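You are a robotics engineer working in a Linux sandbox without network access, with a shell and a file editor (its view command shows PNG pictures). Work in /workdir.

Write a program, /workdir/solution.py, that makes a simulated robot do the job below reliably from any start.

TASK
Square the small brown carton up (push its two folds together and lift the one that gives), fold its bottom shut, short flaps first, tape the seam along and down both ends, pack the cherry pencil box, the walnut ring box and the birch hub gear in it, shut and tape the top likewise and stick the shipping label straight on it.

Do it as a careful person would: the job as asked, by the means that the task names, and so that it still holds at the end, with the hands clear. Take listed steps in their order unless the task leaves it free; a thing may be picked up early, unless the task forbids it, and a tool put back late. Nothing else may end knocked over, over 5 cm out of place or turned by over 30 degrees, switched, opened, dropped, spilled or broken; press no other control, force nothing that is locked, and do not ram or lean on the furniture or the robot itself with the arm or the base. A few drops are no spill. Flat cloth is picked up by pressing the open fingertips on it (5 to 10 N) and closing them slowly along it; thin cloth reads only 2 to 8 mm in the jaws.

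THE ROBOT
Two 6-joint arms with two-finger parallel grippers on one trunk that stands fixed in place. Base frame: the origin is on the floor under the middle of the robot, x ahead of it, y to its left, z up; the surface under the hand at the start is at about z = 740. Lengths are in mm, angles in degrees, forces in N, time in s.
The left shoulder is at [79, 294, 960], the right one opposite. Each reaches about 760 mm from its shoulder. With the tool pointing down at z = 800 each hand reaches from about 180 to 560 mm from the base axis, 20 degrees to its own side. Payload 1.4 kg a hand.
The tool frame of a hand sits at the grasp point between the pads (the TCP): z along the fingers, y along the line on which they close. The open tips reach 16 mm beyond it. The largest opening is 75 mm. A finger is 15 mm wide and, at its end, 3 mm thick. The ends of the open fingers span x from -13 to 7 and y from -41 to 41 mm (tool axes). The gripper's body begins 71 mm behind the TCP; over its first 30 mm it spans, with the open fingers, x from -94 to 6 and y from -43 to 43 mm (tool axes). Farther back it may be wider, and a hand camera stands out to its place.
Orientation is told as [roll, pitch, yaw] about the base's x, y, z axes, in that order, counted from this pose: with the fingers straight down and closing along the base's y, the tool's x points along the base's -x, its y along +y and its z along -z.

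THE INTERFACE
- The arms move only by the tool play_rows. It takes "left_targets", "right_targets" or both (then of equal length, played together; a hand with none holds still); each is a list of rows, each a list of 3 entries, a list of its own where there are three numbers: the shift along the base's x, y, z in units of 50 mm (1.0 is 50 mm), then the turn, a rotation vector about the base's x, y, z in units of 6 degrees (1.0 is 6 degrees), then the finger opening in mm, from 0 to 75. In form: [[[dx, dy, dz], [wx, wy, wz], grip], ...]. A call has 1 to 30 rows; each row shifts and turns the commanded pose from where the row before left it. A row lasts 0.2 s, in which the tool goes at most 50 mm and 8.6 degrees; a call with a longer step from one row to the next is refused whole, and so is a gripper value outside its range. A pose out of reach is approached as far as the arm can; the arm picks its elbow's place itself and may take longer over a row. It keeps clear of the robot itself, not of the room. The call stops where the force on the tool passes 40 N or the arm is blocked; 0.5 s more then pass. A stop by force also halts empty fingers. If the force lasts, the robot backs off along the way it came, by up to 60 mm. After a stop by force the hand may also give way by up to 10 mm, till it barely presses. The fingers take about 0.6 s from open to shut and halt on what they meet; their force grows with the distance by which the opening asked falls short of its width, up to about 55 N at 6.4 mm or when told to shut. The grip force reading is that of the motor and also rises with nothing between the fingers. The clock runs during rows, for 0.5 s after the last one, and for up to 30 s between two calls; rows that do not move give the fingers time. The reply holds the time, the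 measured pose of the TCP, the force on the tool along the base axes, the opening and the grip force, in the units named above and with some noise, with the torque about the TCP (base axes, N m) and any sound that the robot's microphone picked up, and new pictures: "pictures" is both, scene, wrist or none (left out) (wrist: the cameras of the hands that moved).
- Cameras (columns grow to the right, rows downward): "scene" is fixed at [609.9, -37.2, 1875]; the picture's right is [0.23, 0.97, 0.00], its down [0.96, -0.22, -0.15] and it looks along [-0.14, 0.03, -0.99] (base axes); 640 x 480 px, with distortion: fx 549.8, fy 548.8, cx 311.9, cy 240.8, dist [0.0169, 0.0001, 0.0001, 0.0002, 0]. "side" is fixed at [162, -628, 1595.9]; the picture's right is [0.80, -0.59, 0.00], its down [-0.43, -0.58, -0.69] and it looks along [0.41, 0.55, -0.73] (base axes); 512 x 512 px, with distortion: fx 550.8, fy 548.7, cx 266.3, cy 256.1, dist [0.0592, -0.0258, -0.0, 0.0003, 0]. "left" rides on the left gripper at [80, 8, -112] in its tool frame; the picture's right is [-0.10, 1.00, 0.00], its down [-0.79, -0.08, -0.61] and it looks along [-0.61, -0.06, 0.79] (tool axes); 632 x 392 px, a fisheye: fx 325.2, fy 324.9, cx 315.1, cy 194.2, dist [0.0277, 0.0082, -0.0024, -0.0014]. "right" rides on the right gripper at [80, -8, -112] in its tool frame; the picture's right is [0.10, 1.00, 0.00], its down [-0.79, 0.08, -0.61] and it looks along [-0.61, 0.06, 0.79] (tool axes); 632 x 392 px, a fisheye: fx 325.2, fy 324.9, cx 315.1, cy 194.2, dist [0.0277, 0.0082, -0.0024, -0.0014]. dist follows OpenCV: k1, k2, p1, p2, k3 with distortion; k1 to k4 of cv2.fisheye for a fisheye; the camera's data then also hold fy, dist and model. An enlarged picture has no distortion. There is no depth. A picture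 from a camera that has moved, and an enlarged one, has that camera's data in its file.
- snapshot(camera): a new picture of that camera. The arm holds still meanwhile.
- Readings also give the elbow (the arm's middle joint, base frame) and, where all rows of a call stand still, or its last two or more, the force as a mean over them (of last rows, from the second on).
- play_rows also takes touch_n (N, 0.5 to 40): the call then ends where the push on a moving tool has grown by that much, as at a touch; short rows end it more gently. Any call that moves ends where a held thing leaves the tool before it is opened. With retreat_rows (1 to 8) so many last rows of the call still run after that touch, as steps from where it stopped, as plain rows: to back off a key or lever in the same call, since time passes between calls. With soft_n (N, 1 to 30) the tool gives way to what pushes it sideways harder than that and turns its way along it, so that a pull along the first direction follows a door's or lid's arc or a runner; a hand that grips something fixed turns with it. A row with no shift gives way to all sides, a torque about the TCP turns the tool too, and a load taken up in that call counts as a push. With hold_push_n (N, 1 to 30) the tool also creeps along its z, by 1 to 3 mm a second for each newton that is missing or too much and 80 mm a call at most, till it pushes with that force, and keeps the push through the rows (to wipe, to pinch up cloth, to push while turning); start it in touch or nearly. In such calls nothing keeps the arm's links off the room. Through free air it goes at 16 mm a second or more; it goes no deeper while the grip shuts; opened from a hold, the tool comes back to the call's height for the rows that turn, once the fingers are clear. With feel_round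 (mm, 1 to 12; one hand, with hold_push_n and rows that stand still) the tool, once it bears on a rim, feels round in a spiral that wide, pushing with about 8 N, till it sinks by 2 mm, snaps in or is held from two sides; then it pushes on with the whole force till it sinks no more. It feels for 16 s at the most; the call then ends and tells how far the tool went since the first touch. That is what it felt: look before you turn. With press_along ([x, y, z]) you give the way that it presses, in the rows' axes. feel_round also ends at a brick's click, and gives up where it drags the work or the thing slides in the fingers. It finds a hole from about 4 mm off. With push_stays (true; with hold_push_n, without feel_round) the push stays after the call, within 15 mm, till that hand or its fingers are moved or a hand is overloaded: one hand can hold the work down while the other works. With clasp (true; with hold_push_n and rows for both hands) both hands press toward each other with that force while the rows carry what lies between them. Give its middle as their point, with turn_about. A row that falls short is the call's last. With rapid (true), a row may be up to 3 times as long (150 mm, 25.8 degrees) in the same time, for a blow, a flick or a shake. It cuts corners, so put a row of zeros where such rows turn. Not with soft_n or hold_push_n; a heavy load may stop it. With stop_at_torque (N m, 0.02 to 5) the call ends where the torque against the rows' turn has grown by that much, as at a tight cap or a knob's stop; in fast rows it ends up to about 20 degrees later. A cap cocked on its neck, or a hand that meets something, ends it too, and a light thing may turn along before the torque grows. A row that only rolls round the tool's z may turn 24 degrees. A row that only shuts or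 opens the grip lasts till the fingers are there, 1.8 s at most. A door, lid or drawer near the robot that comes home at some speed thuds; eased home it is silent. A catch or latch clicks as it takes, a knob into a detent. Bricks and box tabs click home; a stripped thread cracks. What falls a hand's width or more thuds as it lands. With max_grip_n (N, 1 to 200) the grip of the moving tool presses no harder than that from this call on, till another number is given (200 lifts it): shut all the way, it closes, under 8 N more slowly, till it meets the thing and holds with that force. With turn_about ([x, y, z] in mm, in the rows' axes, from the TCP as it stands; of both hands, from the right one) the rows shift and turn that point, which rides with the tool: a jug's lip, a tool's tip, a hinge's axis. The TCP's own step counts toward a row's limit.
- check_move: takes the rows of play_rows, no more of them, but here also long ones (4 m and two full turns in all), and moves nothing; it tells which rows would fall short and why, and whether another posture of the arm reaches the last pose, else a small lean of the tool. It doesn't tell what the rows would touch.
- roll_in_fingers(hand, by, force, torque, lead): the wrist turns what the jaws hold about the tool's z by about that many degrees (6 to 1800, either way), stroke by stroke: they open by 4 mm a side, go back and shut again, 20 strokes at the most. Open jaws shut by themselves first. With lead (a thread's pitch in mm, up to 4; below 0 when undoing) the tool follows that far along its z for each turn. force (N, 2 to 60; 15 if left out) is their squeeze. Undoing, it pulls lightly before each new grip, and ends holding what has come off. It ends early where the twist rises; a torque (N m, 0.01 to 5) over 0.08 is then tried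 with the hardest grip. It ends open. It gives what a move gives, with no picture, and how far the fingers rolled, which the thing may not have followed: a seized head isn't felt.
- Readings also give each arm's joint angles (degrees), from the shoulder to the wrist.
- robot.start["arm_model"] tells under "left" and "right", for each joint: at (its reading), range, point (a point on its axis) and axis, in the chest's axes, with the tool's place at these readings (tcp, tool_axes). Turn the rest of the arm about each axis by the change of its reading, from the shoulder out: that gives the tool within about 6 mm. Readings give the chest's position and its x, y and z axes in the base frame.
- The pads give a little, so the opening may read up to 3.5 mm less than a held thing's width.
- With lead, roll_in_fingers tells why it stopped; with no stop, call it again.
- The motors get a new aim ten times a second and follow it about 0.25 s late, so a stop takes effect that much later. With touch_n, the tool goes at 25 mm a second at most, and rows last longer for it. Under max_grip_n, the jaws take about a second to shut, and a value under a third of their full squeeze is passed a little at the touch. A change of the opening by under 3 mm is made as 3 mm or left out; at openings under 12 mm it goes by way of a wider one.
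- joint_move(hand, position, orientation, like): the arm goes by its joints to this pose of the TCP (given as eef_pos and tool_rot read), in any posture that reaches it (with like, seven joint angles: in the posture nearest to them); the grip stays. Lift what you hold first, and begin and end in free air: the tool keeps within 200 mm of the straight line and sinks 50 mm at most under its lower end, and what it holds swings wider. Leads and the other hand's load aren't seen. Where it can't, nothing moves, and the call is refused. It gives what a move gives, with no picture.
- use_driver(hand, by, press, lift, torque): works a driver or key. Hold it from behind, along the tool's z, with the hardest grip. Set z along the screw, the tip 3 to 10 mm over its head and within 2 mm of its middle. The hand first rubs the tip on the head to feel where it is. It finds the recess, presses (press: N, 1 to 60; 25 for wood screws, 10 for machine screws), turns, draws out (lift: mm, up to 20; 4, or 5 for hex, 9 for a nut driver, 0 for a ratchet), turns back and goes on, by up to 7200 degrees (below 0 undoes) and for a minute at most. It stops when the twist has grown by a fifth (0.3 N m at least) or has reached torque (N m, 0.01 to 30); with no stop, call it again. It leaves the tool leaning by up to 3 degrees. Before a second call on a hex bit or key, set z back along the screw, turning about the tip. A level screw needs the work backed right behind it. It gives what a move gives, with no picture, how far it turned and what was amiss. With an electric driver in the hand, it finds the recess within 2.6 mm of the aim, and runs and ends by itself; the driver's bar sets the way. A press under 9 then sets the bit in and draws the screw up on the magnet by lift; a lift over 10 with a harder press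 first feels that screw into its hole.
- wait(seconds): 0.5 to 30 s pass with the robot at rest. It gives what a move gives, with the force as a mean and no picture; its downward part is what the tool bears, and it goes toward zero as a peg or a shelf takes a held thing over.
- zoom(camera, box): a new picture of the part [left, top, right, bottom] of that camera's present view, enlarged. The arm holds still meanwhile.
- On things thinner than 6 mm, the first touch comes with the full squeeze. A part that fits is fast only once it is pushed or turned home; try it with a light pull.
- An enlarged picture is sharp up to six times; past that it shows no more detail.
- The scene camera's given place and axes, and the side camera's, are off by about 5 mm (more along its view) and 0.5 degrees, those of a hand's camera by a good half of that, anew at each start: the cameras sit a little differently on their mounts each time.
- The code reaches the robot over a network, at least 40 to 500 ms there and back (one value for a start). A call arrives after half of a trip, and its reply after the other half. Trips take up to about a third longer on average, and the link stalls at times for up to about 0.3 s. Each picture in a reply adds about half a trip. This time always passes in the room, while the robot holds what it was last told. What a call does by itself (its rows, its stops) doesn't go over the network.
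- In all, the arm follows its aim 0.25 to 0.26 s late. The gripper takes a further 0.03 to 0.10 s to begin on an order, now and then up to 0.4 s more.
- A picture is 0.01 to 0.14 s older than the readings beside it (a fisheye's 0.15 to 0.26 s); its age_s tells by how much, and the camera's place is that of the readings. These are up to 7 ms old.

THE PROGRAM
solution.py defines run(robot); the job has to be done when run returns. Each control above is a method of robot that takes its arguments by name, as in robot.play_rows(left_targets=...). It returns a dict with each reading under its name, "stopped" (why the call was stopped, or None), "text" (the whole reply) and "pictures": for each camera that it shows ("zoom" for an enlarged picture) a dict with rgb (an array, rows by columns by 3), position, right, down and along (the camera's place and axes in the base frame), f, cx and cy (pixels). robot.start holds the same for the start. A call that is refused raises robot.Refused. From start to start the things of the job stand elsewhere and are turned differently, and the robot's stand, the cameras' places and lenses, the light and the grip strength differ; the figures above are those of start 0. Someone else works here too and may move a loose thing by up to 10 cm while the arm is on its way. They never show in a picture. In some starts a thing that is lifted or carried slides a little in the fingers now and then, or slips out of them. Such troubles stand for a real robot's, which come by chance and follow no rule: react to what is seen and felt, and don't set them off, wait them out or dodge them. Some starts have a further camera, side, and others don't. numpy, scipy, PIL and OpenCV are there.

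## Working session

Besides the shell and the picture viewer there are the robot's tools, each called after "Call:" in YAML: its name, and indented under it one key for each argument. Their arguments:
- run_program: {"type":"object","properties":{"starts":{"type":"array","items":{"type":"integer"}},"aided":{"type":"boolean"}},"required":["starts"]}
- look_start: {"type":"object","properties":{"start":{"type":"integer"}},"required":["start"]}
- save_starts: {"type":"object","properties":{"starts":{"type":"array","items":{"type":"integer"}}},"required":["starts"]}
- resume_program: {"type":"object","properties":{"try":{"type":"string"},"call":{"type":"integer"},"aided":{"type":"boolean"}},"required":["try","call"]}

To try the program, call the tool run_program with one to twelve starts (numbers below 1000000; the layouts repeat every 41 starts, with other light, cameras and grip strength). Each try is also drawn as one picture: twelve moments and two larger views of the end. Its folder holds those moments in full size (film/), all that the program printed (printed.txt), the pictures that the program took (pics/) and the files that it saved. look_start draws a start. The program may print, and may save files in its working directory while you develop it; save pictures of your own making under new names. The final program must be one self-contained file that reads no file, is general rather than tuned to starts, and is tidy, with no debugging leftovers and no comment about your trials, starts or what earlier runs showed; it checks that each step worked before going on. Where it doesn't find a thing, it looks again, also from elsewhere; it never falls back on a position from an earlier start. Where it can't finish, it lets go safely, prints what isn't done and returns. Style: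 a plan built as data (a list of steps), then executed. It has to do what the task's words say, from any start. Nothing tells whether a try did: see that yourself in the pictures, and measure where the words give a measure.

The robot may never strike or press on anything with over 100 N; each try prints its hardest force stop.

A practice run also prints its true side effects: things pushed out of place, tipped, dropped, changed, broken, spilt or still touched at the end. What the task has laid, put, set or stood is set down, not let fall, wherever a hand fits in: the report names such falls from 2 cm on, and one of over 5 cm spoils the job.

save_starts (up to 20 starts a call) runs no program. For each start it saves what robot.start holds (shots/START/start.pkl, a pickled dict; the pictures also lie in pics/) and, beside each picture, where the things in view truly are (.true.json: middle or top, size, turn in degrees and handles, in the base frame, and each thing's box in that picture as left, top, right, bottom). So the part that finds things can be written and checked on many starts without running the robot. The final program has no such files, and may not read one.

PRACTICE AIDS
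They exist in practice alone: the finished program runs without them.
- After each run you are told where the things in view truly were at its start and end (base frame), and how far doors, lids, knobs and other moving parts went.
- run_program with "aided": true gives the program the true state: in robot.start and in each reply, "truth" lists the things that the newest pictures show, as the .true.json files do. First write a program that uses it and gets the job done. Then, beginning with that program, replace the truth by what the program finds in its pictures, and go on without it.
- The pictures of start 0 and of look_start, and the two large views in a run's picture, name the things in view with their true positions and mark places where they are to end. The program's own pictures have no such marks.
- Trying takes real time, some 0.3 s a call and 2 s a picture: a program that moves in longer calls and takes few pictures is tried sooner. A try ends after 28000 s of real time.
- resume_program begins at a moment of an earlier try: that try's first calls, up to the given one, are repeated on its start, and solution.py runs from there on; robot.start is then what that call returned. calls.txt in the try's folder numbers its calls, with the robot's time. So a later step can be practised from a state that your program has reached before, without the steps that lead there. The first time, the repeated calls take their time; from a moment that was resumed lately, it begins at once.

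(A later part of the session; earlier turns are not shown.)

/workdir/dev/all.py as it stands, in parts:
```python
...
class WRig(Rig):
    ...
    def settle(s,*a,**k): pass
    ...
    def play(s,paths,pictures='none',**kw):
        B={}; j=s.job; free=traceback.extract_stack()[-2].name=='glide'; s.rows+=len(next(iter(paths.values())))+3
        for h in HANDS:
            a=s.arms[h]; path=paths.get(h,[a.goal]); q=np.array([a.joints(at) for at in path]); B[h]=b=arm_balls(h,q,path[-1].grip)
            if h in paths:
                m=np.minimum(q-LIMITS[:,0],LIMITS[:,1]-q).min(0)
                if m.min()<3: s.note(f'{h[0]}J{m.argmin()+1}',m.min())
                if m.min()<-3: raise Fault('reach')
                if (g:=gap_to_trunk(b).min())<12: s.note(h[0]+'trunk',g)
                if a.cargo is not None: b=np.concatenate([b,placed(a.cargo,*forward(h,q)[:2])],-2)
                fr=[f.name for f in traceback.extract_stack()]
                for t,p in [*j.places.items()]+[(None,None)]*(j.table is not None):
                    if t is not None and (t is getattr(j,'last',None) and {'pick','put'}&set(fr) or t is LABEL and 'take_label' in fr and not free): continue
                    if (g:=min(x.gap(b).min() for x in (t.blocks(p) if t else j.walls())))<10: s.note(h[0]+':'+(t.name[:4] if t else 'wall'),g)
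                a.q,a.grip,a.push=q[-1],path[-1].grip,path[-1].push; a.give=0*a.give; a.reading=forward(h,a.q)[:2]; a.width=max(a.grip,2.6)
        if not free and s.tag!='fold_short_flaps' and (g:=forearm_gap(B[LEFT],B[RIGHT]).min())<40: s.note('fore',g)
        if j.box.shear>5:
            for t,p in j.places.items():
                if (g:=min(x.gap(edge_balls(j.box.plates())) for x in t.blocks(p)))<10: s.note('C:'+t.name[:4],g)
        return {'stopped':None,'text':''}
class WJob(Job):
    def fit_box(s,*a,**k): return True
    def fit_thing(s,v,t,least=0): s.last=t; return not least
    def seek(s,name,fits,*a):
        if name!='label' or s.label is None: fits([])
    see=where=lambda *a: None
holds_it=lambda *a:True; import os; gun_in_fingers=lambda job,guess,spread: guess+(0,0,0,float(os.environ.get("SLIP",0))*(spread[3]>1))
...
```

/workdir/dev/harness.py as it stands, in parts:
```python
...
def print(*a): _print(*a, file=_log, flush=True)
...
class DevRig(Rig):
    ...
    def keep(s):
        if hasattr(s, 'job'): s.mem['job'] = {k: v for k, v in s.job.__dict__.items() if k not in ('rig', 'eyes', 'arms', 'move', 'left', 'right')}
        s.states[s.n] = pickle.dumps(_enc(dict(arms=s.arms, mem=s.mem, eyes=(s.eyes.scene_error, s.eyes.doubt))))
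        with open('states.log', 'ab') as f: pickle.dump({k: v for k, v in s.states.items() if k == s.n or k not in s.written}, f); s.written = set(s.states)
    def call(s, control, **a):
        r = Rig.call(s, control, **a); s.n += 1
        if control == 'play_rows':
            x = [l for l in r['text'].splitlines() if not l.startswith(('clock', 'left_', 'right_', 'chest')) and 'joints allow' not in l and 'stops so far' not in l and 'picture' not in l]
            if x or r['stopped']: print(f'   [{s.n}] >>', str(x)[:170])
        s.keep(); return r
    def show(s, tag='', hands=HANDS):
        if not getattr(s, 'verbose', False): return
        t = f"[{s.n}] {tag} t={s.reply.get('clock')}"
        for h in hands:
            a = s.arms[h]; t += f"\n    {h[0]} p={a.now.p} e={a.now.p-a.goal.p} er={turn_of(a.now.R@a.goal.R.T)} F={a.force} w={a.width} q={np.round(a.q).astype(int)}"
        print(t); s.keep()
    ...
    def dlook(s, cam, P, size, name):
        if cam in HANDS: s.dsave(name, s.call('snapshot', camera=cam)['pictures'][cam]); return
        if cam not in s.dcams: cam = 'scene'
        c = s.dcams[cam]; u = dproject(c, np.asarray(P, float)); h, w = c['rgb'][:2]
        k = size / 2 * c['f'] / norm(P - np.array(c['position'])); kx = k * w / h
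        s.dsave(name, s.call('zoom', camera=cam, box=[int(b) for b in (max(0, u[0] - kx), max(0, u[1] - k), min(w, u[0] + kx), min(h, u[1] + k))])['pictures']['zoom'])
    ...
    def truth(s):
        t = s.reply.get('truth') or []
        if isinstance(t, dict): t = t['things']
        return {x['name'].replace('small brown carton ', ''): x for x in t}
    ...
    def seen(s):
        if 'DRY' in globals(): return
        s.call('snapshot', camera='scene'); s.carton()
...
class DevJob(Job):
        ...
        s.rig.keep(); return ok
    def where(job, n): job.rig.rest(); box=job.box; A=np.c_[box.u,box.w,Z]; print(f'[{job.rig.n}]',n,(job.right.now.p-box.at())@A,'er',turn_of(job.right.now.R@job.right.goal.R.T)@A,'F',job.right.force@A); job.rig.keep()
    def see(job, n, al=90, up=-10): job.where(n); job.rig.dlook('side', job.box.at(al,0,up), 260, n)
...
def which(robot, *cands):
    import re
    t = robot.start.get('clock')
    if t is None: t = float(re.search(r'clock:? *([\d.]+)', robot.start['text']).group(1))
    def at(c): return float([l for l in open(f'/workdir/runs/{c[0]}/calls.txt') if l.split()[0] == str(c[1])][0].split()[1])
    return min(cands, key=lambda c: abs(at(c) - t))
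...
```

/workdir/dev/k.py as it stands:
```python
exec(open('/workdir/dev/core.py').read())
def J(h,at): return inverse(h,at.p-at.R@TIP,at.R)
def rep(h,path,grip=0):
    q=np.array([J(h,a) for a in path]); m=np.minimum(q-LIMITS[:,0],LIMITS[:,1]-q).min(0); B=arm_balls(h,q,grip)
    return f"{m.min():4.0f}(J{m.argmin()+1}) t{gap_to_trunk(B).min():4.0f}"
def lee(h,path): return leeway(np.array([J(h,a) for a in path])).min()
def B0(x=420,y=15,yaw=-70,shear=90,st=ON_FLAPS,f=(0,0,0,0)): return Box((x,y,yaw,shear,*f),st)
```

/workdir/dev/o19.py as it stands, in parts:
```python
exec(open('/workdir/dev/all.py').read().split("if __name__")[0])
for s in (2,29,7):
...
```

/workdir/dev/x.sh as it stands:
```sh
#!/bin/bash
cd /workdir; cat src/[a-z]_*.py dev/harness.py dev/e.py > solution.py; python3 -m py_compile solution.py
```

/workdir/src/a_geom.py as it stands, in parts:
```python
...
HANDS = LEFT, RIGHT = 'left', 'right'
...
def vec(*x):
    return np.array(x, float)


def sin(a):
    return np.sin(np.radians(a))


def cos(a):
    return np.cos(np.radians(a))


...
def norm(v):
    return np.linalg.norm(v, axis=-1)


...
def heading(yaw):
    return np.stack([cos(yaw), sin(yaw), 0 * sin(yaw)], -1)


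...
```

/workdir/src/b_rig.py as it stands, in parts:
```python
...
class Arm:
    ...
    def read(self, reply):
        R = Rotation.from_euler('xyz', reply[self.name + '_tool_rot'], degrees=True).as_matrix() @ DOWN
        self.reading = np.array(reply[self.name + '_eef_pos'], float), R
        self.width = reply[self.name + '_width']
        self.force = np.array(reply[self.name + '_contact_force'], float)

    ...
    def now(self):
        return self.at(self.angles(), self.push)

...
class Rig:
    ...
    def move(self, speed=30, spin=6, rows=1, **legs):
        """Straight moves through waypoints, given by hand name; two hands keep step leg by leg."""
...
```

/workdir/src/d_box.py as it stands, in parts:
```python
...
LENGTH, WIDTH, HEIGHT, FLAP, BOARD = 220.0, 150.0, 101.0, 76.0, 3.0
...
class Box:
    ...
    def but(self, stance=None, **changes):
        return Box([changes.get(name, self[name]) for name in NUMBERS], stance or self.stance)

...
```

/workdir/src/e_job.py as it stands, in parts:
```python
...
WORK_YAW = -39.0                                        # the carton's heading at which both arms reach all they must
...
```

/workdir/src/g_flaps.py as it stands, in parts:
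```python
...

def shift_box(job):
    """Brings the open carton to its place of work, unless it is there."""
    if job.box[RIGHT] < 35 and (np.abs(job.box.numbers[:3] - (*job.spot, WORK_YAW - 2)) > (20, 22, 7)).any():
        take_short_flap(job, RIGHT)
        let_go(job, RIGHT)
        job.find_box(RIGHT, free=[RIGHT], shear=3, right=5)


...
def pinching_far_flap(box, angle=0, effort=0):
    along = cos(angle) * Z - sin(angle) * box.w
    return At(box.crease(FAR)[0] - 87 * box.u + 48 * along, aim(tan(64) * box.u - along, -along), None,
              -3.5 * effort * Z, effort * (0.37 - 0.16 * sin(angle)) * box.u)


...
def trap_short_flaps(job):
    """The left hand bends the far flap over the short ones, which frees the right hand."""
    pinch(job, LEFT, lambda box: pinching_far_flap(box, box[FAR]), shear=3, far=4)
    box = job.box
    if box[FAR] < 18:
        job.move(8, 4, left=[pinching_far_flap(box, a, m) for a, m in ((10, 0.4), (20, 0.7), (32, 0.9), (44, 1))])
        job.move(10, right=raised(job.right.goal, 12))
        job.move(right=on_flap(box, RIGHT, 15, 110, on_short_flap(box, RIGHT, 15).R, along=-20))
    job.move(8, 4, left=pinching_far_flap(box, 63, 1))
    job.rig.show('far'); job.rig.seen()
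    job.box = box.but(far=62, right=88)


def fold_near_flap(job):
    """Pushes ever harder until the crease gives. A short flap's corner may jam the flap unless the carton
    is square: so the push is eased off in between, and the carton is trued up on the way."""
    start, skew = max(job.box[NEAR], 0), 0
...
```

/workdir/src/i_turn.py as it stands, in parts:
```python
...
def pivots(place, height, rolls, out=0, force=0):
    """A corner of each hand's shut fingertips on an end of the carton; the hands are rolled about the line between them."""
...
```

```bash
cd /workdir; python3 - <<'E'
def sub(f,a,b,n=1):
    s=open(f).read(); assert s.count(a)>=1,(f,a); open(f,'w').write(s.replace(a,b) if n==0 else s.replace(a,b,n))
sub('dev/all.py',"    def fit_box(s,*a,**k): return True\n","    def fit_box(s,*a,**k):\n        if 'fold_near_flap' in [f.name for f in traceback.extract_stack()] and k.get('near')==7: s.box=s.box.but(near=28)\n        return True\n")
sub('src/g_flaps.py','''def shift_box(job):
    """Brings the open carton to its place of work, unless it is there."""
    if job.box[RIGHT] < 35 and (np.abs(job.box.numbers[:3] - (*job.spot, WORK_YAW - 2)) > (20, 22, 7)).any():
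''','''def off_its_spot(job):
    return (np.abs(job.box.numbers[:3] - (*job.spot, WORK_YAW - 2)) > (20, 22, 7)).any()


def shift_box(job):
    """Brings the open carton to its place of work, unless it is there."""
    if job.box[RIGHT] < 35 and off_its_spot(job):
''')
sub('src/g_flaps.py','''    job.rig.show('far'); job.rig.seen()
    job.box = box.but(far=62, right=88)
''','''    job.rig.show('far'); job.rig.seen()
    job.box = box.but(far=62, right=88)
    if off_its_spot(job):
        job.box = job.box.but(x=job.spot[0], y=job.spot[1], yaw=WORK_YAW - 2)
        job.move(8, 3, left=pinching_far_flap(job.box, 63, 0.7))
        job.move(rows=2, left=pinching_far_flap(job.box, 63, 1))
''')
sub('dev/harness.py','''    def where(job, n):''','''    def hung(job, n):
        job.rig.call('snapshot', camera='scene'); T = job.rig.truth(); c = T.get('small brown carton'); l, r = job.left.now.p, job.right.now.p
        t = ''
        if c:
            w = heading(c['yaw'] % 180 - 90); d = np.array(c['centre']) - (l + r) / 2; d = vec(d @ w, d[2])
            n_ = min((vec(s * sin(c['tilt']), cos(c['tilt'])) for s in (1, -1)), key=lambda m: abs(abs(d @ m) - 77))
            t = f"d={d} tilt {c['tilt']} across {abs(d @ n_) - 77:.0f} from bottom {53.5 + abs(d @ vec(n_[1], -n_[0])):.0f} flaps {T.get('left top flap', {}).get('now')} {T.get('right top flap', {}).get('now')}"
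        print(f'[{job.rig.n}]', n, t, f'span {norm(l - r):.0f} z {l[2]:.0f} {r[2]:.0f} F', job.left.force, job.right.force); job.rig.keep()
    def where(job, n):''')
sub('dev/all.py','see=where=lambda','see=where=hung=lambda')
E
cat > dev/e.py <<'E'
def trial(job, pivot, force, high, speed, steps):
    def cl(height, rolls, aside):
        def place(box): return vec(*box.at(0, aside)[:2], box.yaw)
        held = place(job.box)
        job.move(10, **pivots(held, height, rolls, 15)); job.rig.settle(*HANDS)
        job.move(5, **pivots(held, height, rolls)); job.move(rows=5, **pivots(held, height, rolls, force=force)); return held
    start = cl(FLAP + HEIGHT + BOARD - pivot, (0, 12), 5); job.hung('clasp')
    for h, rolls, f in steps:
        job.move(speed, 4, **pivots(start, h, rolls, force=f)); job.hung(f'{h} {rolls}')
    job.move(5, **pivots(start, pivot - 3, (30, 45), force=force - 1)); job.hung('down')
def exp(robot):
    r = which(robot, ('092_start53', 370), ('092_start50', 346))
    if r[1] == 370:
        j = DevJob(robot, r); j.rig.verbose = True
        trial(j, 90, 8, 140, 12, [(115, (5, 16), 8), (142, (10, 20), 8), (142, (25, 32), 8), (142, (45, 48), 8), (140, (25, 60), 7), (140, (45, 40), 7), (140, (30, 50), 7)])
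    else:
        j = DevJob(robot, r); j.rig.verbose = True
        for a in (take_gun, start_tape, tape_top, tape_left_end, cut_tape, lay_gun_down, check_shut): a(j)
        j.rig.dlook('side', j.box.at(), 330, 'end'); j.rig.dlook('scene', j.box.at(), 330, 'end')
E
dev/x.sh; grep -n "held\|tape gun True" runs/092_start50/log.txt | tail -5;  sed -n '366,372p' runs/092_start53/calls.txt; sed -n '342,350p' runs/092_start50/calls.txt;  for s in 0 8; do SLIP=$s python3 dev/all.py 0 25 33 3 | cut -c1-330; done
```

```text
87:[217] tape gun True [342.6 -526.2 -3.1] d=[0.3 1.6 -0.7] cnt=[[57, 51], [81, 81]] |s|=0.6 true [342.0, -525.0, 769.0] -4.0
88:[225] tape gun True [342.4 -525.8 -3.3] d=[-0.2 0.4 -0.2] cnt=[[45, 36], [79, 65]] |s|=0.6 true [342.0, -525.0, 769.0] -4.0
169:[348] held t=None
172:[353] tape gun True [345.8 -543.9 22.1] d=[3.4 -3.1 1.4] cnt=[[52, 51], [85, 81]] |s|=1.2 true [346.0, -543.0, 769.0] 21.0
173:[357] tape gun True [345.9 -542.8 22.2] d=[0.1 1 0.1] cnt=[[32, 31], [92, 89]] |s|=0.7 true [346.0, -543.0, 769.0] 21.0
366 639.4 s play_rows
367 640.8 s wait
368 641.0 s zoom
369 641.3 s snapshot
370 641.7 s snapshot
371 644.3 s play_rows
372 645.7 s wait
342 549.0 s play_rows
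343 549.1 s snapshot
344 550.8 s play_rows
345 552.2 s play_rows
346 553.5 s wait
347 553.6 s zoom
348 553.7 s snapshot
349 557.9 s play_rows
350 563.7 s play_rows
 0 [435, -50][432, -55] ringL[280,360,0] tapeR[404,-488,30] | take_gun r:tape=-18 
25 [410, -30][402, -55] hubL[360,360,0] tapeR[329,-342,42] | make_room l:penc=5 | stand_on_flaps C:plac=9 | take_gun r:tape=-18 
33 [410, 20][402, -55] hubL[420,340,0] ringL[320,340,0] pencL[520,320,-90] tapeR[307,-523,10] | make_room l:wall=6 | turn_gun r:labe=1 | take_gun r:tape=-18 
 3 [435, -20][432, -55] pencL[420,320,0] ringL[420,420,0] hubL[520,420,0] tapeR[370,-521,22] | take_gun r:tape=-18 
 0 [435, -50][432, -55] ringL[280,360,0] tapeR[404,-488,30] | take_gun r:tape=-18 
25 [410, -30][402, -55] hubL[360,360,0] tapeR[329,-342,42] | make_room l:penc=5 | stand_on_flaps C:plac=9 | take_gun r:tape=-18 
33 [410, 20][402, -55] hubL[420,340,0] ringL[320,340,0] pencL[520,320,-90] tapeR[307,-523,10] | make_room l:wall=6 | turn_gun r:labe=1 | take_gun r:tape=-18 
 3 [435, -20][432, -55] pencL[420,320,0] ringL[420,420,0] hubL[520,420,0] tapeR[370,-521,22] | take_gun r:tape=-18 
```

```bash
cd /workdir; sed -i "s/{'pick','put'}/{'grasp','pick','put'}/" dev/all.py; sed -i "s/('092_start50', 346)/('092_start50', 348)/" dev/e.py; dev/x.sh
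```

```text
(no output)
```

Call:
resume_program:
  try: "092_start53"
  call: 370
  aided: true

```text
start 53: the program ran to its end; ended at 671 s after 26 calls; force stops 0; side effects: order carton right is still touched; order carton left is still touched; order carton left top is still touched; order carton right top is still touched; picture: runs/093_start53/film.png
truly, at the start (base frame, mm): small brown carton middle [301.0, -55.0, 742.0], turned -78.0 degrees; cherry pencil box middle [311.0, 286.0, 757.0], turned -125.0 degrees; small brown carton inside top [258.0, -64.0, 818.0], turned -78.0 degrees; walnut ring box middle [242.0, 129.0, 760.0], turned 155.0 degrees; birch hub gear middle [437.0, 222.0, 754.0], turned 91.0 degrees; shipping label middle [537.0, -467.0, 815.0], turned -94.0 degrees; small brown carton back wall middle [332.0, -201.0, 751.0], turned to 178.0 degrees (shut 90.0, open 0.0); small brown carton back bottom flap middle [245.0, -220.0, 751.0], turned to 0.0 degrees (shut 90.0, open 0.0); small brown carton right wall middle [339.0, -236.0, 744.0], turned to 2.0 degrees (shut 90.0, open 0.0); small brown carton left top flap middle [377.0, -3.0, 748.0], turned to 0.0 degrees (shut 90.0, open 0.0); small brown carton left wall middle [294.0, -20.0, 748.0], turned to 2.0 degrees (shut 90.0, open 0.0); small brown carton right bottom flap middle [256.0, -253.0, 744.0], turned to -0.0 degrees (shut 90.0, open 0.0); small brown carton back top flap middle [419.0, -183.0, 751.0], turned to 0.0 degrees (shut 90.0, open 0.0); small brown carton front bottom flap middle [215.0, -73.0, 742.0], turned to 0.0 degrees (shut 90.0, open 0.0); small brown carton right top flap middle [423.0, -218.0, 744.0], turned to -0.0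 degrees (shut 90.0, open 0.0); small brown carton left bottom flap middle [211.0, -38.0, 748.0], turned to 0.0 degrees (shut 90.0, open 0.0)
truly, at the end (base frame, mm): small brown carton middle [514.0, 28.0, 792.0], turned -79.0 degrees; cherry pencil box middle [311.0, 286.0, 757.0], turned -125.0 degrees; small brown carton inside top [438.0, 14.0, 748.0], turned -79.0 degrees; walnut ring box middle [538.0, 321.0, 760.0], turned 120.0 degrees; birch hub gear middle [445.0, 320.0, 754.0], turned 90.0 degrees; shipping label middle [537.0, -467.0, 815.0], turned -94.0 degrees; small brown carton right top flap middle [459.0, -94.0, 877.0], turned to 0.9 degrees (shut 90.0, open 0.0); small brown carton left top flap middle [417.0, 123.0, 877.0], turned to 2.2 degrees (shut 90.0, open 0.0); small brown carton left wall middle [417.0, 125.0, 792.0], turned to 90.8 degrees (shut 90.0, open 0.0); small brown carton right wall middle [459.0, -95.0, 792.0], turned to 90.8 degrees (shut 90.0, open 0.0); small brown carton left bottom flap middle [424.0, 87.0, 745.0], turned to 89.8 degrees (shut 90.0, open 0.0); small brown carton right bottom flap middle [453.0, -57.0, 745.0], turned to 89.8 degrees (shut 90.0, open 0.0); small brown carton back top flap middle [362.0, 1.0, 881.0], turned to -0.1 degrees (shut 90.0, open 0.0); small brown carton back wall middle [362.0, 1.0, 792.0], turned to 89.2 degrees (shut 90.0, open 0.0); small brown carton front top flap middle [513.0, 28.0, 881.0], turned to 0.9 degrees (shut 90.0, open 0.0); small brown carton back bottom flap middle [400.0, 9.0, 742.0], turned to 90.0 degrees (shut 90.0, open 0.0)
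truly, parts that move: small brown carton back wall turns from 90 (shut) to 0 (open) degrees: 178 at the start, 45 to 178 on the way, 89.2 at the end; small brown carton back bottom flap turns from 90 (shut) to 0 (open) degrees: 0 at the start, -24.8 to 90.3 on the way, 90 at the end; small brown carton right wall turns from 90 (shut) to 0 (open) degrees: 2 at the start, 2 to 135 on the way, 90.8 at the end; small brown carton left top flap turns from 90 (shut) to 0 (open) degrees: 0 at the start, -1.4 to 4.5 on the way, 2.2 at the end; small brown carton left wall turns from 90 (shut) to 0 (open) degrees: 2 at the start, 2 to 135 on the way, 90.8 at the end; small brown carton right bottom flap turns from 90 (shut) to 0 (open) degrees: -0 at the start, -5.4 to 100.7 on the way, 89.8 at the end; small brown carton back top flap turns from 90 (shut) to 0 (open) degrees: 0 at the start, -1.2 to 9.1 on the way, -0.1 at the end; small brown carton front bottom flap turns from 90 (shut) to 0 (open) degrees: 0 at the start, -5.3 to 90.4 on the way, 90.1 at the end
```

Call:
resume_program:
  try: "092_start50"
  call: 348
  aided: true

```text
start 50: the program ran to its end; ended at 685 s after 83 calls; force stops 0; side effects: none; picture: runs/094_start50/film.png
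truly, at the start (base frame, mm): cherry pencil box middle [346.0, 322.0, 757.0], turned -127.0 degrees; small brown carton inside top [323.0, -139.0, 818.0], turned -107.0 degrees; walnut ring box middle [285.0, 51.0, 760.0], turned 59.0 degrees; birch hub gear middle [540.0, -79.0, 754.0], turned 153.0 degrees; shipping label middle [538.0, -456.0, 815.0], turned -122.0 degrees; small brown carton back wall middle [323.0, -295.0, 751.0], turned to 178.0 degrees (shut 90.0, open 0.0); small brown carton back bottom flap middle [238.0, -270.0, 751.0], turned to 0.0 degrees (shut 90.0, open 0.0); small brown carton right wall middle [313.0, -329.0, 744.0], turned to 2.0 degrees (shut 90.0, open 0.0); small brown carton back top flap middle [408.0, -320.0, 751.0], turned to 0.0 degrees (shut 90.0, open 0.0); small brown carton front bottom flap middle [281.0, -126.0, 742.0], turned to 0.0 degrees (shut 90.0, open 0.0); small brown carton left wall middle [376.0, -118.0, 748.0], turned to 2.0 degrees (shut 90.0, open 0.0); small brown carton right top flap middle [395.0, -353.0, 744.0], turned to -0.0 degrees (shut 90.0, open 0.0); small brown carton left bottom flap middle [295.0, -93.0, 748.0], turned to 0.0 degrees (shut 90.0, open 0.0); small brown carton front top flap middle [451.0, -177.0, 742.0], turned to 0.0 degrees (shut 90.0, open 0.0); small brown carton left top flap middle [457.0, -142.0, 748.0], turned to 0.0 degrees (shut 90.0, open 0.0); red tape gun middle [342.0, -525.0, 769.0], turned -4.0 degrees
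truly, at the end (base frame, mm): small brown carton middle [382.0, -128.0, 866.0], turned -37.0 degrees; cherry pencil box middle [346.0, 322.0, 757.0], turned -127.0 degrees; small brown carton inside top [428.0, -67.0, 911.0], turned -37.0 degrees; walnut ring box middle [461.0, 302.0, 760.0], turned -178.0 degrees; birch hub gear middle [466.0, 403.0, 754.0], turned 180.0 degrees; shipping label middle [538.0, -456.0, 815.0], turned -122.0 degrees; small brown carton front bottom flap middle [405.0, -98.0, 917.0], turned to 90.3 degrees (shut 90.0, open 0.0); small brown carton right bottom flap middle [484.0, -111.0, 913.0], turned to 90.0 degrees (shut 90.0, open 0.0); small brown carton right wall middle [515.0, -133.0, 866.0], turned to 91.9 degrees (shut 90.0, open 0.0); red tape gun middle [346.0, -542.0, 769.0], turned 22.0 degrees; small brown carton left bottom flap middle [368.0, -20.0, 913.0], turned to 90.0 degrees (shut 90.0, open 0.0); small brown carton back bottom flap middle [447.0, -33.0, 917.0], turned to 90.3 degrees (shut 90.0, open 0.0); small brown carton front top flap middle [382.0, -128.0, 778.0], turned to 0.7 degrees (shut 90.0, open 0.0); small brown carton left wall middle [337.0, 2.0, 866.0], turned to 91.9 degrees (shut 90.0, open 0.0); label feeder middle [560.0, -469.0, 777.0], turned -122.0 degrees; small brown carton right top flap middle [515.0, -132.0, 782.0], turned to 0.8 degrees (shut 90.0, open 0.0)
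truly, parts that move: small brown carton back wall turns from 90 (shut) to 0 (open) degrees: 178 at the start, 45 to 178 on the way, 88.1 at the end; small brown carton back bottom flap turns from 90 (shut) to 0 (open) degrees: 0 at the start, -22.8 to 90.3 on the way, 90.3 at the end; small brown carton right wall turns from 90 (shut) to 0 (open) degrees: 2 at the start, 2 to 135 on the way, 91.9 at the end; small brown carton back top flap turns from 90 (shut) to 0 (open) degrees: 0 at the start, -1.2 to 8.8 on the way, 0.1 at the end; small brown carton front bottom flap turns from 90 (shut) to 0 (open) degrees: 0 at the start, -5.5 to 90.4 on the way, 90.3 at the end; small brown carton left wall turns from 90 (shut) to 0 (open) degrees: 2 at the start, 2 to 135 on the way, 91.9 at the end; small brown carton right top flap turns from 90 (shut) to 0 (open) degrees: -0 at the start, -0 to 1.4 on the way, 0.8 at the end; small brown carton left bottom flap turns from 90 (shut) to 0 (open) degrees: 0 at the start, -5.9 to 165.8 on the way, 90 at the end
```

```bash
cd /workdir; ls -d runs/09[34]*; cat runs/093*/log.txt | cut -c1-200; cat runs/094*/log.txt | sed 's/cnt=.*true/true/' | cut -c1-150
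```

```text
runs/093_start53
runs/094_start50
[380] clasp d=[-79.8 37.8] tilt 90 across 3 from bottom 91 flaps -1.0 0.9 span 233 z 829 827 F [-3.6 9.4 1] [1.6 -9.3 2.7]
[382] 115 (5, 16) d=[-82.6 29] tilt 85 across 3 from bottom 90 flaps -1.0 0.9 span 232 z 856 848 F [-1.4 8.2 -3.2] [5.4 -7.2 -2.1]
[384] 142 (10, 20) d=[-85 22] tilt 81 across 4 from bottom 89 flaps -1.0 0.9 span 232 z 884 874 F [4.3 9.3 -0.3] [6.9 -9 -2.2]
[386] 142 (25, 32) d=[-59.7 -67.8] tilt 16 across 5 from bottom 92 flaps -1.0 0.9 span 233 z 885 873 F [3.7 7.9 -0.7] [6.9 -7.7 -2]
[388] 142 (45, 48) d=[78.8 -68.5] tilt 80 across -11 from bottom 135 flaps 2.4 0.9 span 232 z 886 873 F [3.8 7.1 -0.5] [6.3 -7.7 -2.7]
[390] 140 (25, 60) d=[76.4 -68.1] tilt 80 across 10 from bottom 107 flaps 2.4 0.9 span 233 z 889 870 F [-4.4 7.2 0.4] [0.4 -9 1.9]
[392] 140 (45, 40) d=[77.3 -65.5] tilt 82 across 9 from bottom 108 flaps 3.9 0.9 span 233 z 881 882 F [3.6 6.5 -1.3] [-2.6 -6.6 0]
[394] 140 (30, 50) d=[76.1 -67.9] tilt 81 across 9 from bottom 109 flaps 3.2 0.9 span 232 z 894 864 F [-5.4 5.6 0.8] [5.2 -6.6 -3.5]
[396] down d=[85.5 -48.9] tilt 90 across 8 from bottom 102 flaps 2.2 0.9 span 232 z 837 845 F [-1.2 10.2 5.4] [-4.5 -10.9 5.9]
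[353] tape gun True [345.8 -543.9 22] d=[3.4 -3.1 1.3] true [346.0, -543.0, 769.0] 21.0
[359] tape gun True [345.5 -543.7 22.3] d=[-0.3 0.2 0.3] true [346.0, -543.0, 769.0] 21.0
[364] grip t=582.5
    r p=[309.1 -576.7 748.1] e=[0.5 1 -0.9] er=[0.1 0.1 0.1] F=[0.7 -1.4 -0.6] w=21.9 q=[-61  37 115  26  75  97]
[366] gun in hand [0.6 2.1 1.2 0] 57 40 [(0, 21.0)]
[370] gun in hand [1.6 1.9 1.2 4.4] 55 45 [(96, 50.0)]
   [381] >> ['heard: rip']
   beyond 1 2.9387515759717493 [-3.5 0.3 -1.9]
   [383] >> ['heard: rip']
[384] wall [125.3 1 -11.4] er [-0.2 0.2 0] F [5.1 -1.5 -7.9]
[388] over [102 -3 13] er [-0.7 0.6 -0.2] F [6.1 3.9 -0.6]
   [389] >> ['heard: rip']
   beyond 0 3.2548320977891763 [-4 -0.9 -3.3]
   [391] >> ['heard: rip']
[392] top [65.4 0.4 14.1] er [0.3 -3.2 -1.1] F [2.9 2.1 6.9]
[397] edge t=632.5
    l p=[410.6 15 926.1] e=[1.8 -0.3 4.1] er=[-0.5 -0.7 -0.1] F=[-0.3 -0.1 16.8] w=0.0 q=[ 25  14 118   0  56  20]
    r p=[477 -104.5 931.3] e=[15.8 -11 0.8] er=[-1.5 -2.7 -1.1] F=[2.2 -1.2 4.4] w=21.9 q=[ 13   5  95  15  53 -16]
    C [381.0, -128.0, 866.0] yaw -37.0 tilt 90 bbf=90 fbf=90 lbf=90 rbf=90 btf=0 ltf=-1 bw=88 lw=92 rw=92
   [399] >> ['heard: rip, rip, rip']
[400] end [-97.4 -2.5 13.9] er [-0.9 -1.2 0] F [0.4 -0.5 4.2]
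[404] round [-126.6 3.2 -10.9] er [0.3 0.3 0.1] F [-3.7 3.5 -2.5]
   [405] >> ['heard: rip']
   beyond 0 0.16780107776656547 [1.4 1.6 -1]
[406] left [-125 2.1 -11] er [0.1 -0.1 0.2] F [-9.1 4.1 -4.2]
    C [381.0, -128.0, 866.0] yaw -37.0 tilt 90 bbf=90 fbf=90 lbf=90 rbf=90 btf=0 ltf=-1 bw=88 lw=92 rw=92
   [409] >> ['heard: rip']
[410] down [-126.7 0.9 -49] er [0.6 0.4 -0.1] F [-5.1 0.5 -1.6]
   [412] >> ['heard: snap']
[413] 22 [-139.8 5.4 -49.2] er [0.9 0.5 0.5] F [-0.4 -0.3 -6.7]
    C [382.0, -128.0, 866.0] yaw -37.0 tilt 90 bbf=90 fbf=90 lbf=90 rbf=90 btf=0 ltf=-1 bw=88 lw=92 rw=92
[429] fit True [423.9 -65.5 -36.9 91.6 90 90 89 86.7] d=[-1.2 1.2 -0.3 -0.4] cnt=[[275, 248]] |s|=0.3 err [-2.4 0.1 0.5] 0.1
    C [382.0, -128.0, 866.0] yaw -37.0 tilt 90 bbf=90 fbf=90 lbf=90 rbf=90 ftf=1 rtf=1 lw=92 rw=92
```

```bash
cd /workdir; python3 - <<'E'
s=open('dev/e.py').read()
s=s.replace("trial(j, 90, 8, 140, 12, [(115, (5, 16), 8), (142, (10, 20), 8), (142, (25, 32), 8), (142, (45, 48), 8), (140, (25, 60), 7), (140, (45, 40), 7), (140, (30, 50), 7)])",
"trial(j, 86, 10, 140, 12, [(140, (10, 20), 10), (140, (45, 48), 10), (140, (25, 60), 9), (140, (45, 40), 9), (140, (30, 50), 9)])")
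open('dev/e.py','w').write(s)
s=open('dev/harness.py').read()
s=s.replace("key=lambda m: abs(abs(d @ m) - 77))","key=lambda m: abs(abs(d @ m) - 77) + abs(abs(d @ vec(m[1], -m[0])) - 40) / 2)")
open('dev/harness.py','w').write(s)
E
dev/x.sh
```

```text
(no output)
```

Call:
resume_program:
  try: "092_start53"
  call: 370
  aided: true

```text
start 53: the program ran to its end; ended at 670 s after 22 calls; force stops 0; side effects: order carton right is still touched; order carton left is still touched; picture: runs/095_start53/film.png
truly, at the start (base frame, mm): small brown carton middle [301.0, -55.0, 742.0], turned -78.0 degrees; cherry pencil box middle [311.0, 286.0, 757.0], turned -125.0 degrees; small brown carton inside top [258.0, -64.0, 818.0], turned -78.0 degrees; walnut ring box middle [242.0, 129.0, 760.0], turned 155.0 degrees; birch hub gear middle [437.0, 222.0, 754.0], turned 91.0 degrees; shipping label middle [537.0, -467.0, 815.0], turned -94.0 degrees; small brown carton back wall middle [332.0, -201.0, 751.0], turned to 178.0 degrees (shut 90.0, open 0.0); small brown carton back bottom flap middle [245.0, -220.0, 751.0], turned to 0.0 degrees (shut 90.0, open 0.0); small brown carton right wall middle [339.0, -236.0, 744.0], turned to 2.0 degrees (shut 90.0, open 0.0); small brown carton left top flap middle [377.0, -3.0, 748.0], turned to 0.0 degrees (shut 90.0, open 0.0); small brown carton left wall middle [294.0, -20.0, 748.0], turned to 2.0 degrees (shut 90.0, open 0.0); small brown carton right bottom flap middle [256.0, -253.0, 744.0], turned to -0.0 degrees (shut 90.0, open 0.0); small brown carton back top flap middle [419.0, -183.0, 751.0], turned to 0.0 degrees (shut 90.0, open 0.0); small brown carton front bottom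 flap middle [215.0, -73.0, 742.0], turned to 0.0 degrees (shut 90.0, open 0.0); small brown carton right top flap middle [423.0, -218.0, 744.0], turned to -0.0 degrees (shut 90.0, open 0.0); small brown carton left bottom flap middle [211.0, -38.0, 748.0], turned to 0.0 degrees (shut 90.0, open 0.0)
truly, at the end (base frame, mm): small brown carton middle [499.0, 31.0, 793.0], turned -79.0 degrees; cherry pencil box middle [311.0, 286.0, 757.0], turned -125.0 degrees; small brown carton inside top [424.0, 17.0, 748.0], turned -79.0 degrees; walnut ring box middle [538.0, 321.0, 760.0], turned 120.0 degrees; birch hub gear middle [445.0, 320.0, 754.0], turned 90.0 degrees; shipping label middle [537.0, -467.0, 815.0], turned -94.0 degrees; small brown carton right top flap middle [445.0, -92.0, 877.0], turned to 0.9 degrees (shut 90.0, open 0.0); small brown carton left wall middle [402.0, 127.0, 793.0], turned to 90.8 degrees (shut 90.0, open 0.0); small brown carton left top flap middle [402.0, 128.0, 878.0], turned to -1.0 degrees (shut 90.0, open 0.0); small brown carton right wall middle [445.0, -92.0, 792.0], turned to 90.8 degrees (shut 90.0, open 0.0); small brown carton left bottom flap middle [409.0, 90.0, 746.0], turned to 89.8 degrees (shut 90.0, open 0.0); small brown carton right bottom flap middle [438.0, -55.0, 746.0], turned to 89.8 degrees (shut 90.0, open 0.0); small brown carton back top flap middle [348.0, 4.0, 881.0], turned to -0.1 degrees (shut 90.0, open 0.0); small brown carton back wall middle [348.0, 4.0, 793.0], turned to 89.2 degrees (shut 90.0, open 0.0); small brown carton front top flap middle [498.0, 31.0, 881.0], turned to 1.3 degrees (shut 90.0, open 0.0); small brown carton front bottom flap middle [462.0, 24.0, 742.0], turned to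 90.1 degrees (shut 90.0, open 0.0)
truly, parts that move: small brown carton back wall turns from 90 (shut) to 0 (open) degrees: 178 at the start, 89.2 to 178 on the way, 89.2 at the end; small brown carton back bottom flap turns from 90 (shut) to 0 (open) degrees: 0 at the start, 0 to 90.2 on the way, 90.1 at the end; small brown carton right wall turns from 90 (shut) to 0 (open) degrees: 2 at the start, 2 to 90.8 on the way, 90.8 at the end; small brown carton left top flap turns from 90 (shut) to 0 (open) degrees: 0 at the start, -1 to 0 on the way, -1 at the end; small brown carton left wall turns from 90 (shut) to 0 (open) degrees: 2 at the start, 2 to 90.8 on the way, 90.8 at the end; small brown carton right bottom flap turns from 90 (shut) to 0 (open) degrees: -0 at the start, -0 to 89.9 on the way, 89.8 at the end; small brown carton back top flap turns from 90 (shut) to 0 (open) degrees: 0 at the start, -0.1 to 0 on the way, -0.1 at the end; small brown carton front bottom flap turns from 90 (shut) to 0 (open) degrees: 0 at the start, 0 to 90.2 on the way, 90.1 at the end
```

```bash
cd /workdir; cat runs/095*/log.txt | cut -c1-200; python3 - <<'E'
import cv2,numpy as np,glob
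fs=sorted(glob.glob('runs/094*/v*_end.png'))[-2:]+sorted(glob.glob('runs/094*/g???.png'))
im=[cv2.imread(f) for f in fs]
a=np.hstack([cv2.resize(i,(632,int(632*.85))) for i in im[:2]]); b=np.hstack(im[2:4])
cv2.imwrite('dev/t.png',np.vstack([a,b]))
E
```

```text
[380] clasp d=[-79.1 34.2] tilt 90 across 2 from bottom 88 flaps -1.0 0.9 span 232 z 831 832 F [-4.7 10.8 0.8] [4.6 -10.1 0.7]
[382] 140 (10, 20) d=[-83.6 18.1] tilt 80 across 2 from bottom 86 flaps -1.0 0.9 span 232 z 882 869 F [2.5 10.8 -0.1] [6.4 -10.4 -1.6]
[384] 140 (45, 48) d=[-79.2 -24.7] tilt 51 across 0 from bottom 84 flaps -1.0 0.9 span 233 z 884 868 F [3 10.5 -0.9] [5.6 -10.9 -3.3]
[386] 140 (25, 60) d=[-80.9 -34.3] tilt 46 across 5 from bottom 85 flaps -1.0 0.9 span 233 z 898 864 F [-3.8 9.1 1.7] [-0.1 -10.2 1.9]
[388] 140 (45, 40) d=[82 -12.5] tilt 109 across -4 from bottom 92 flaps -1.0 0.9 span 234 z 881 880 F [2.5 8.8 -0.9] [-3.2 -9.3 -0.4]
[390] 140 (30, 50) d=[79.4 -26] tilt 100 across -3 from bottom 93 flaps -1.0 0.9 span 233 z 902 856 F [-3 8 0.6] [3.6 -8.4 -4.1]
[392] down d=[75.2 -37.1] tilt 90 across -2 from bottom 91 flaps -1.0 0.9 span 233 z 825 835 F [-1 11.9 2.6] [-3.5 -11.2 4.2]
```

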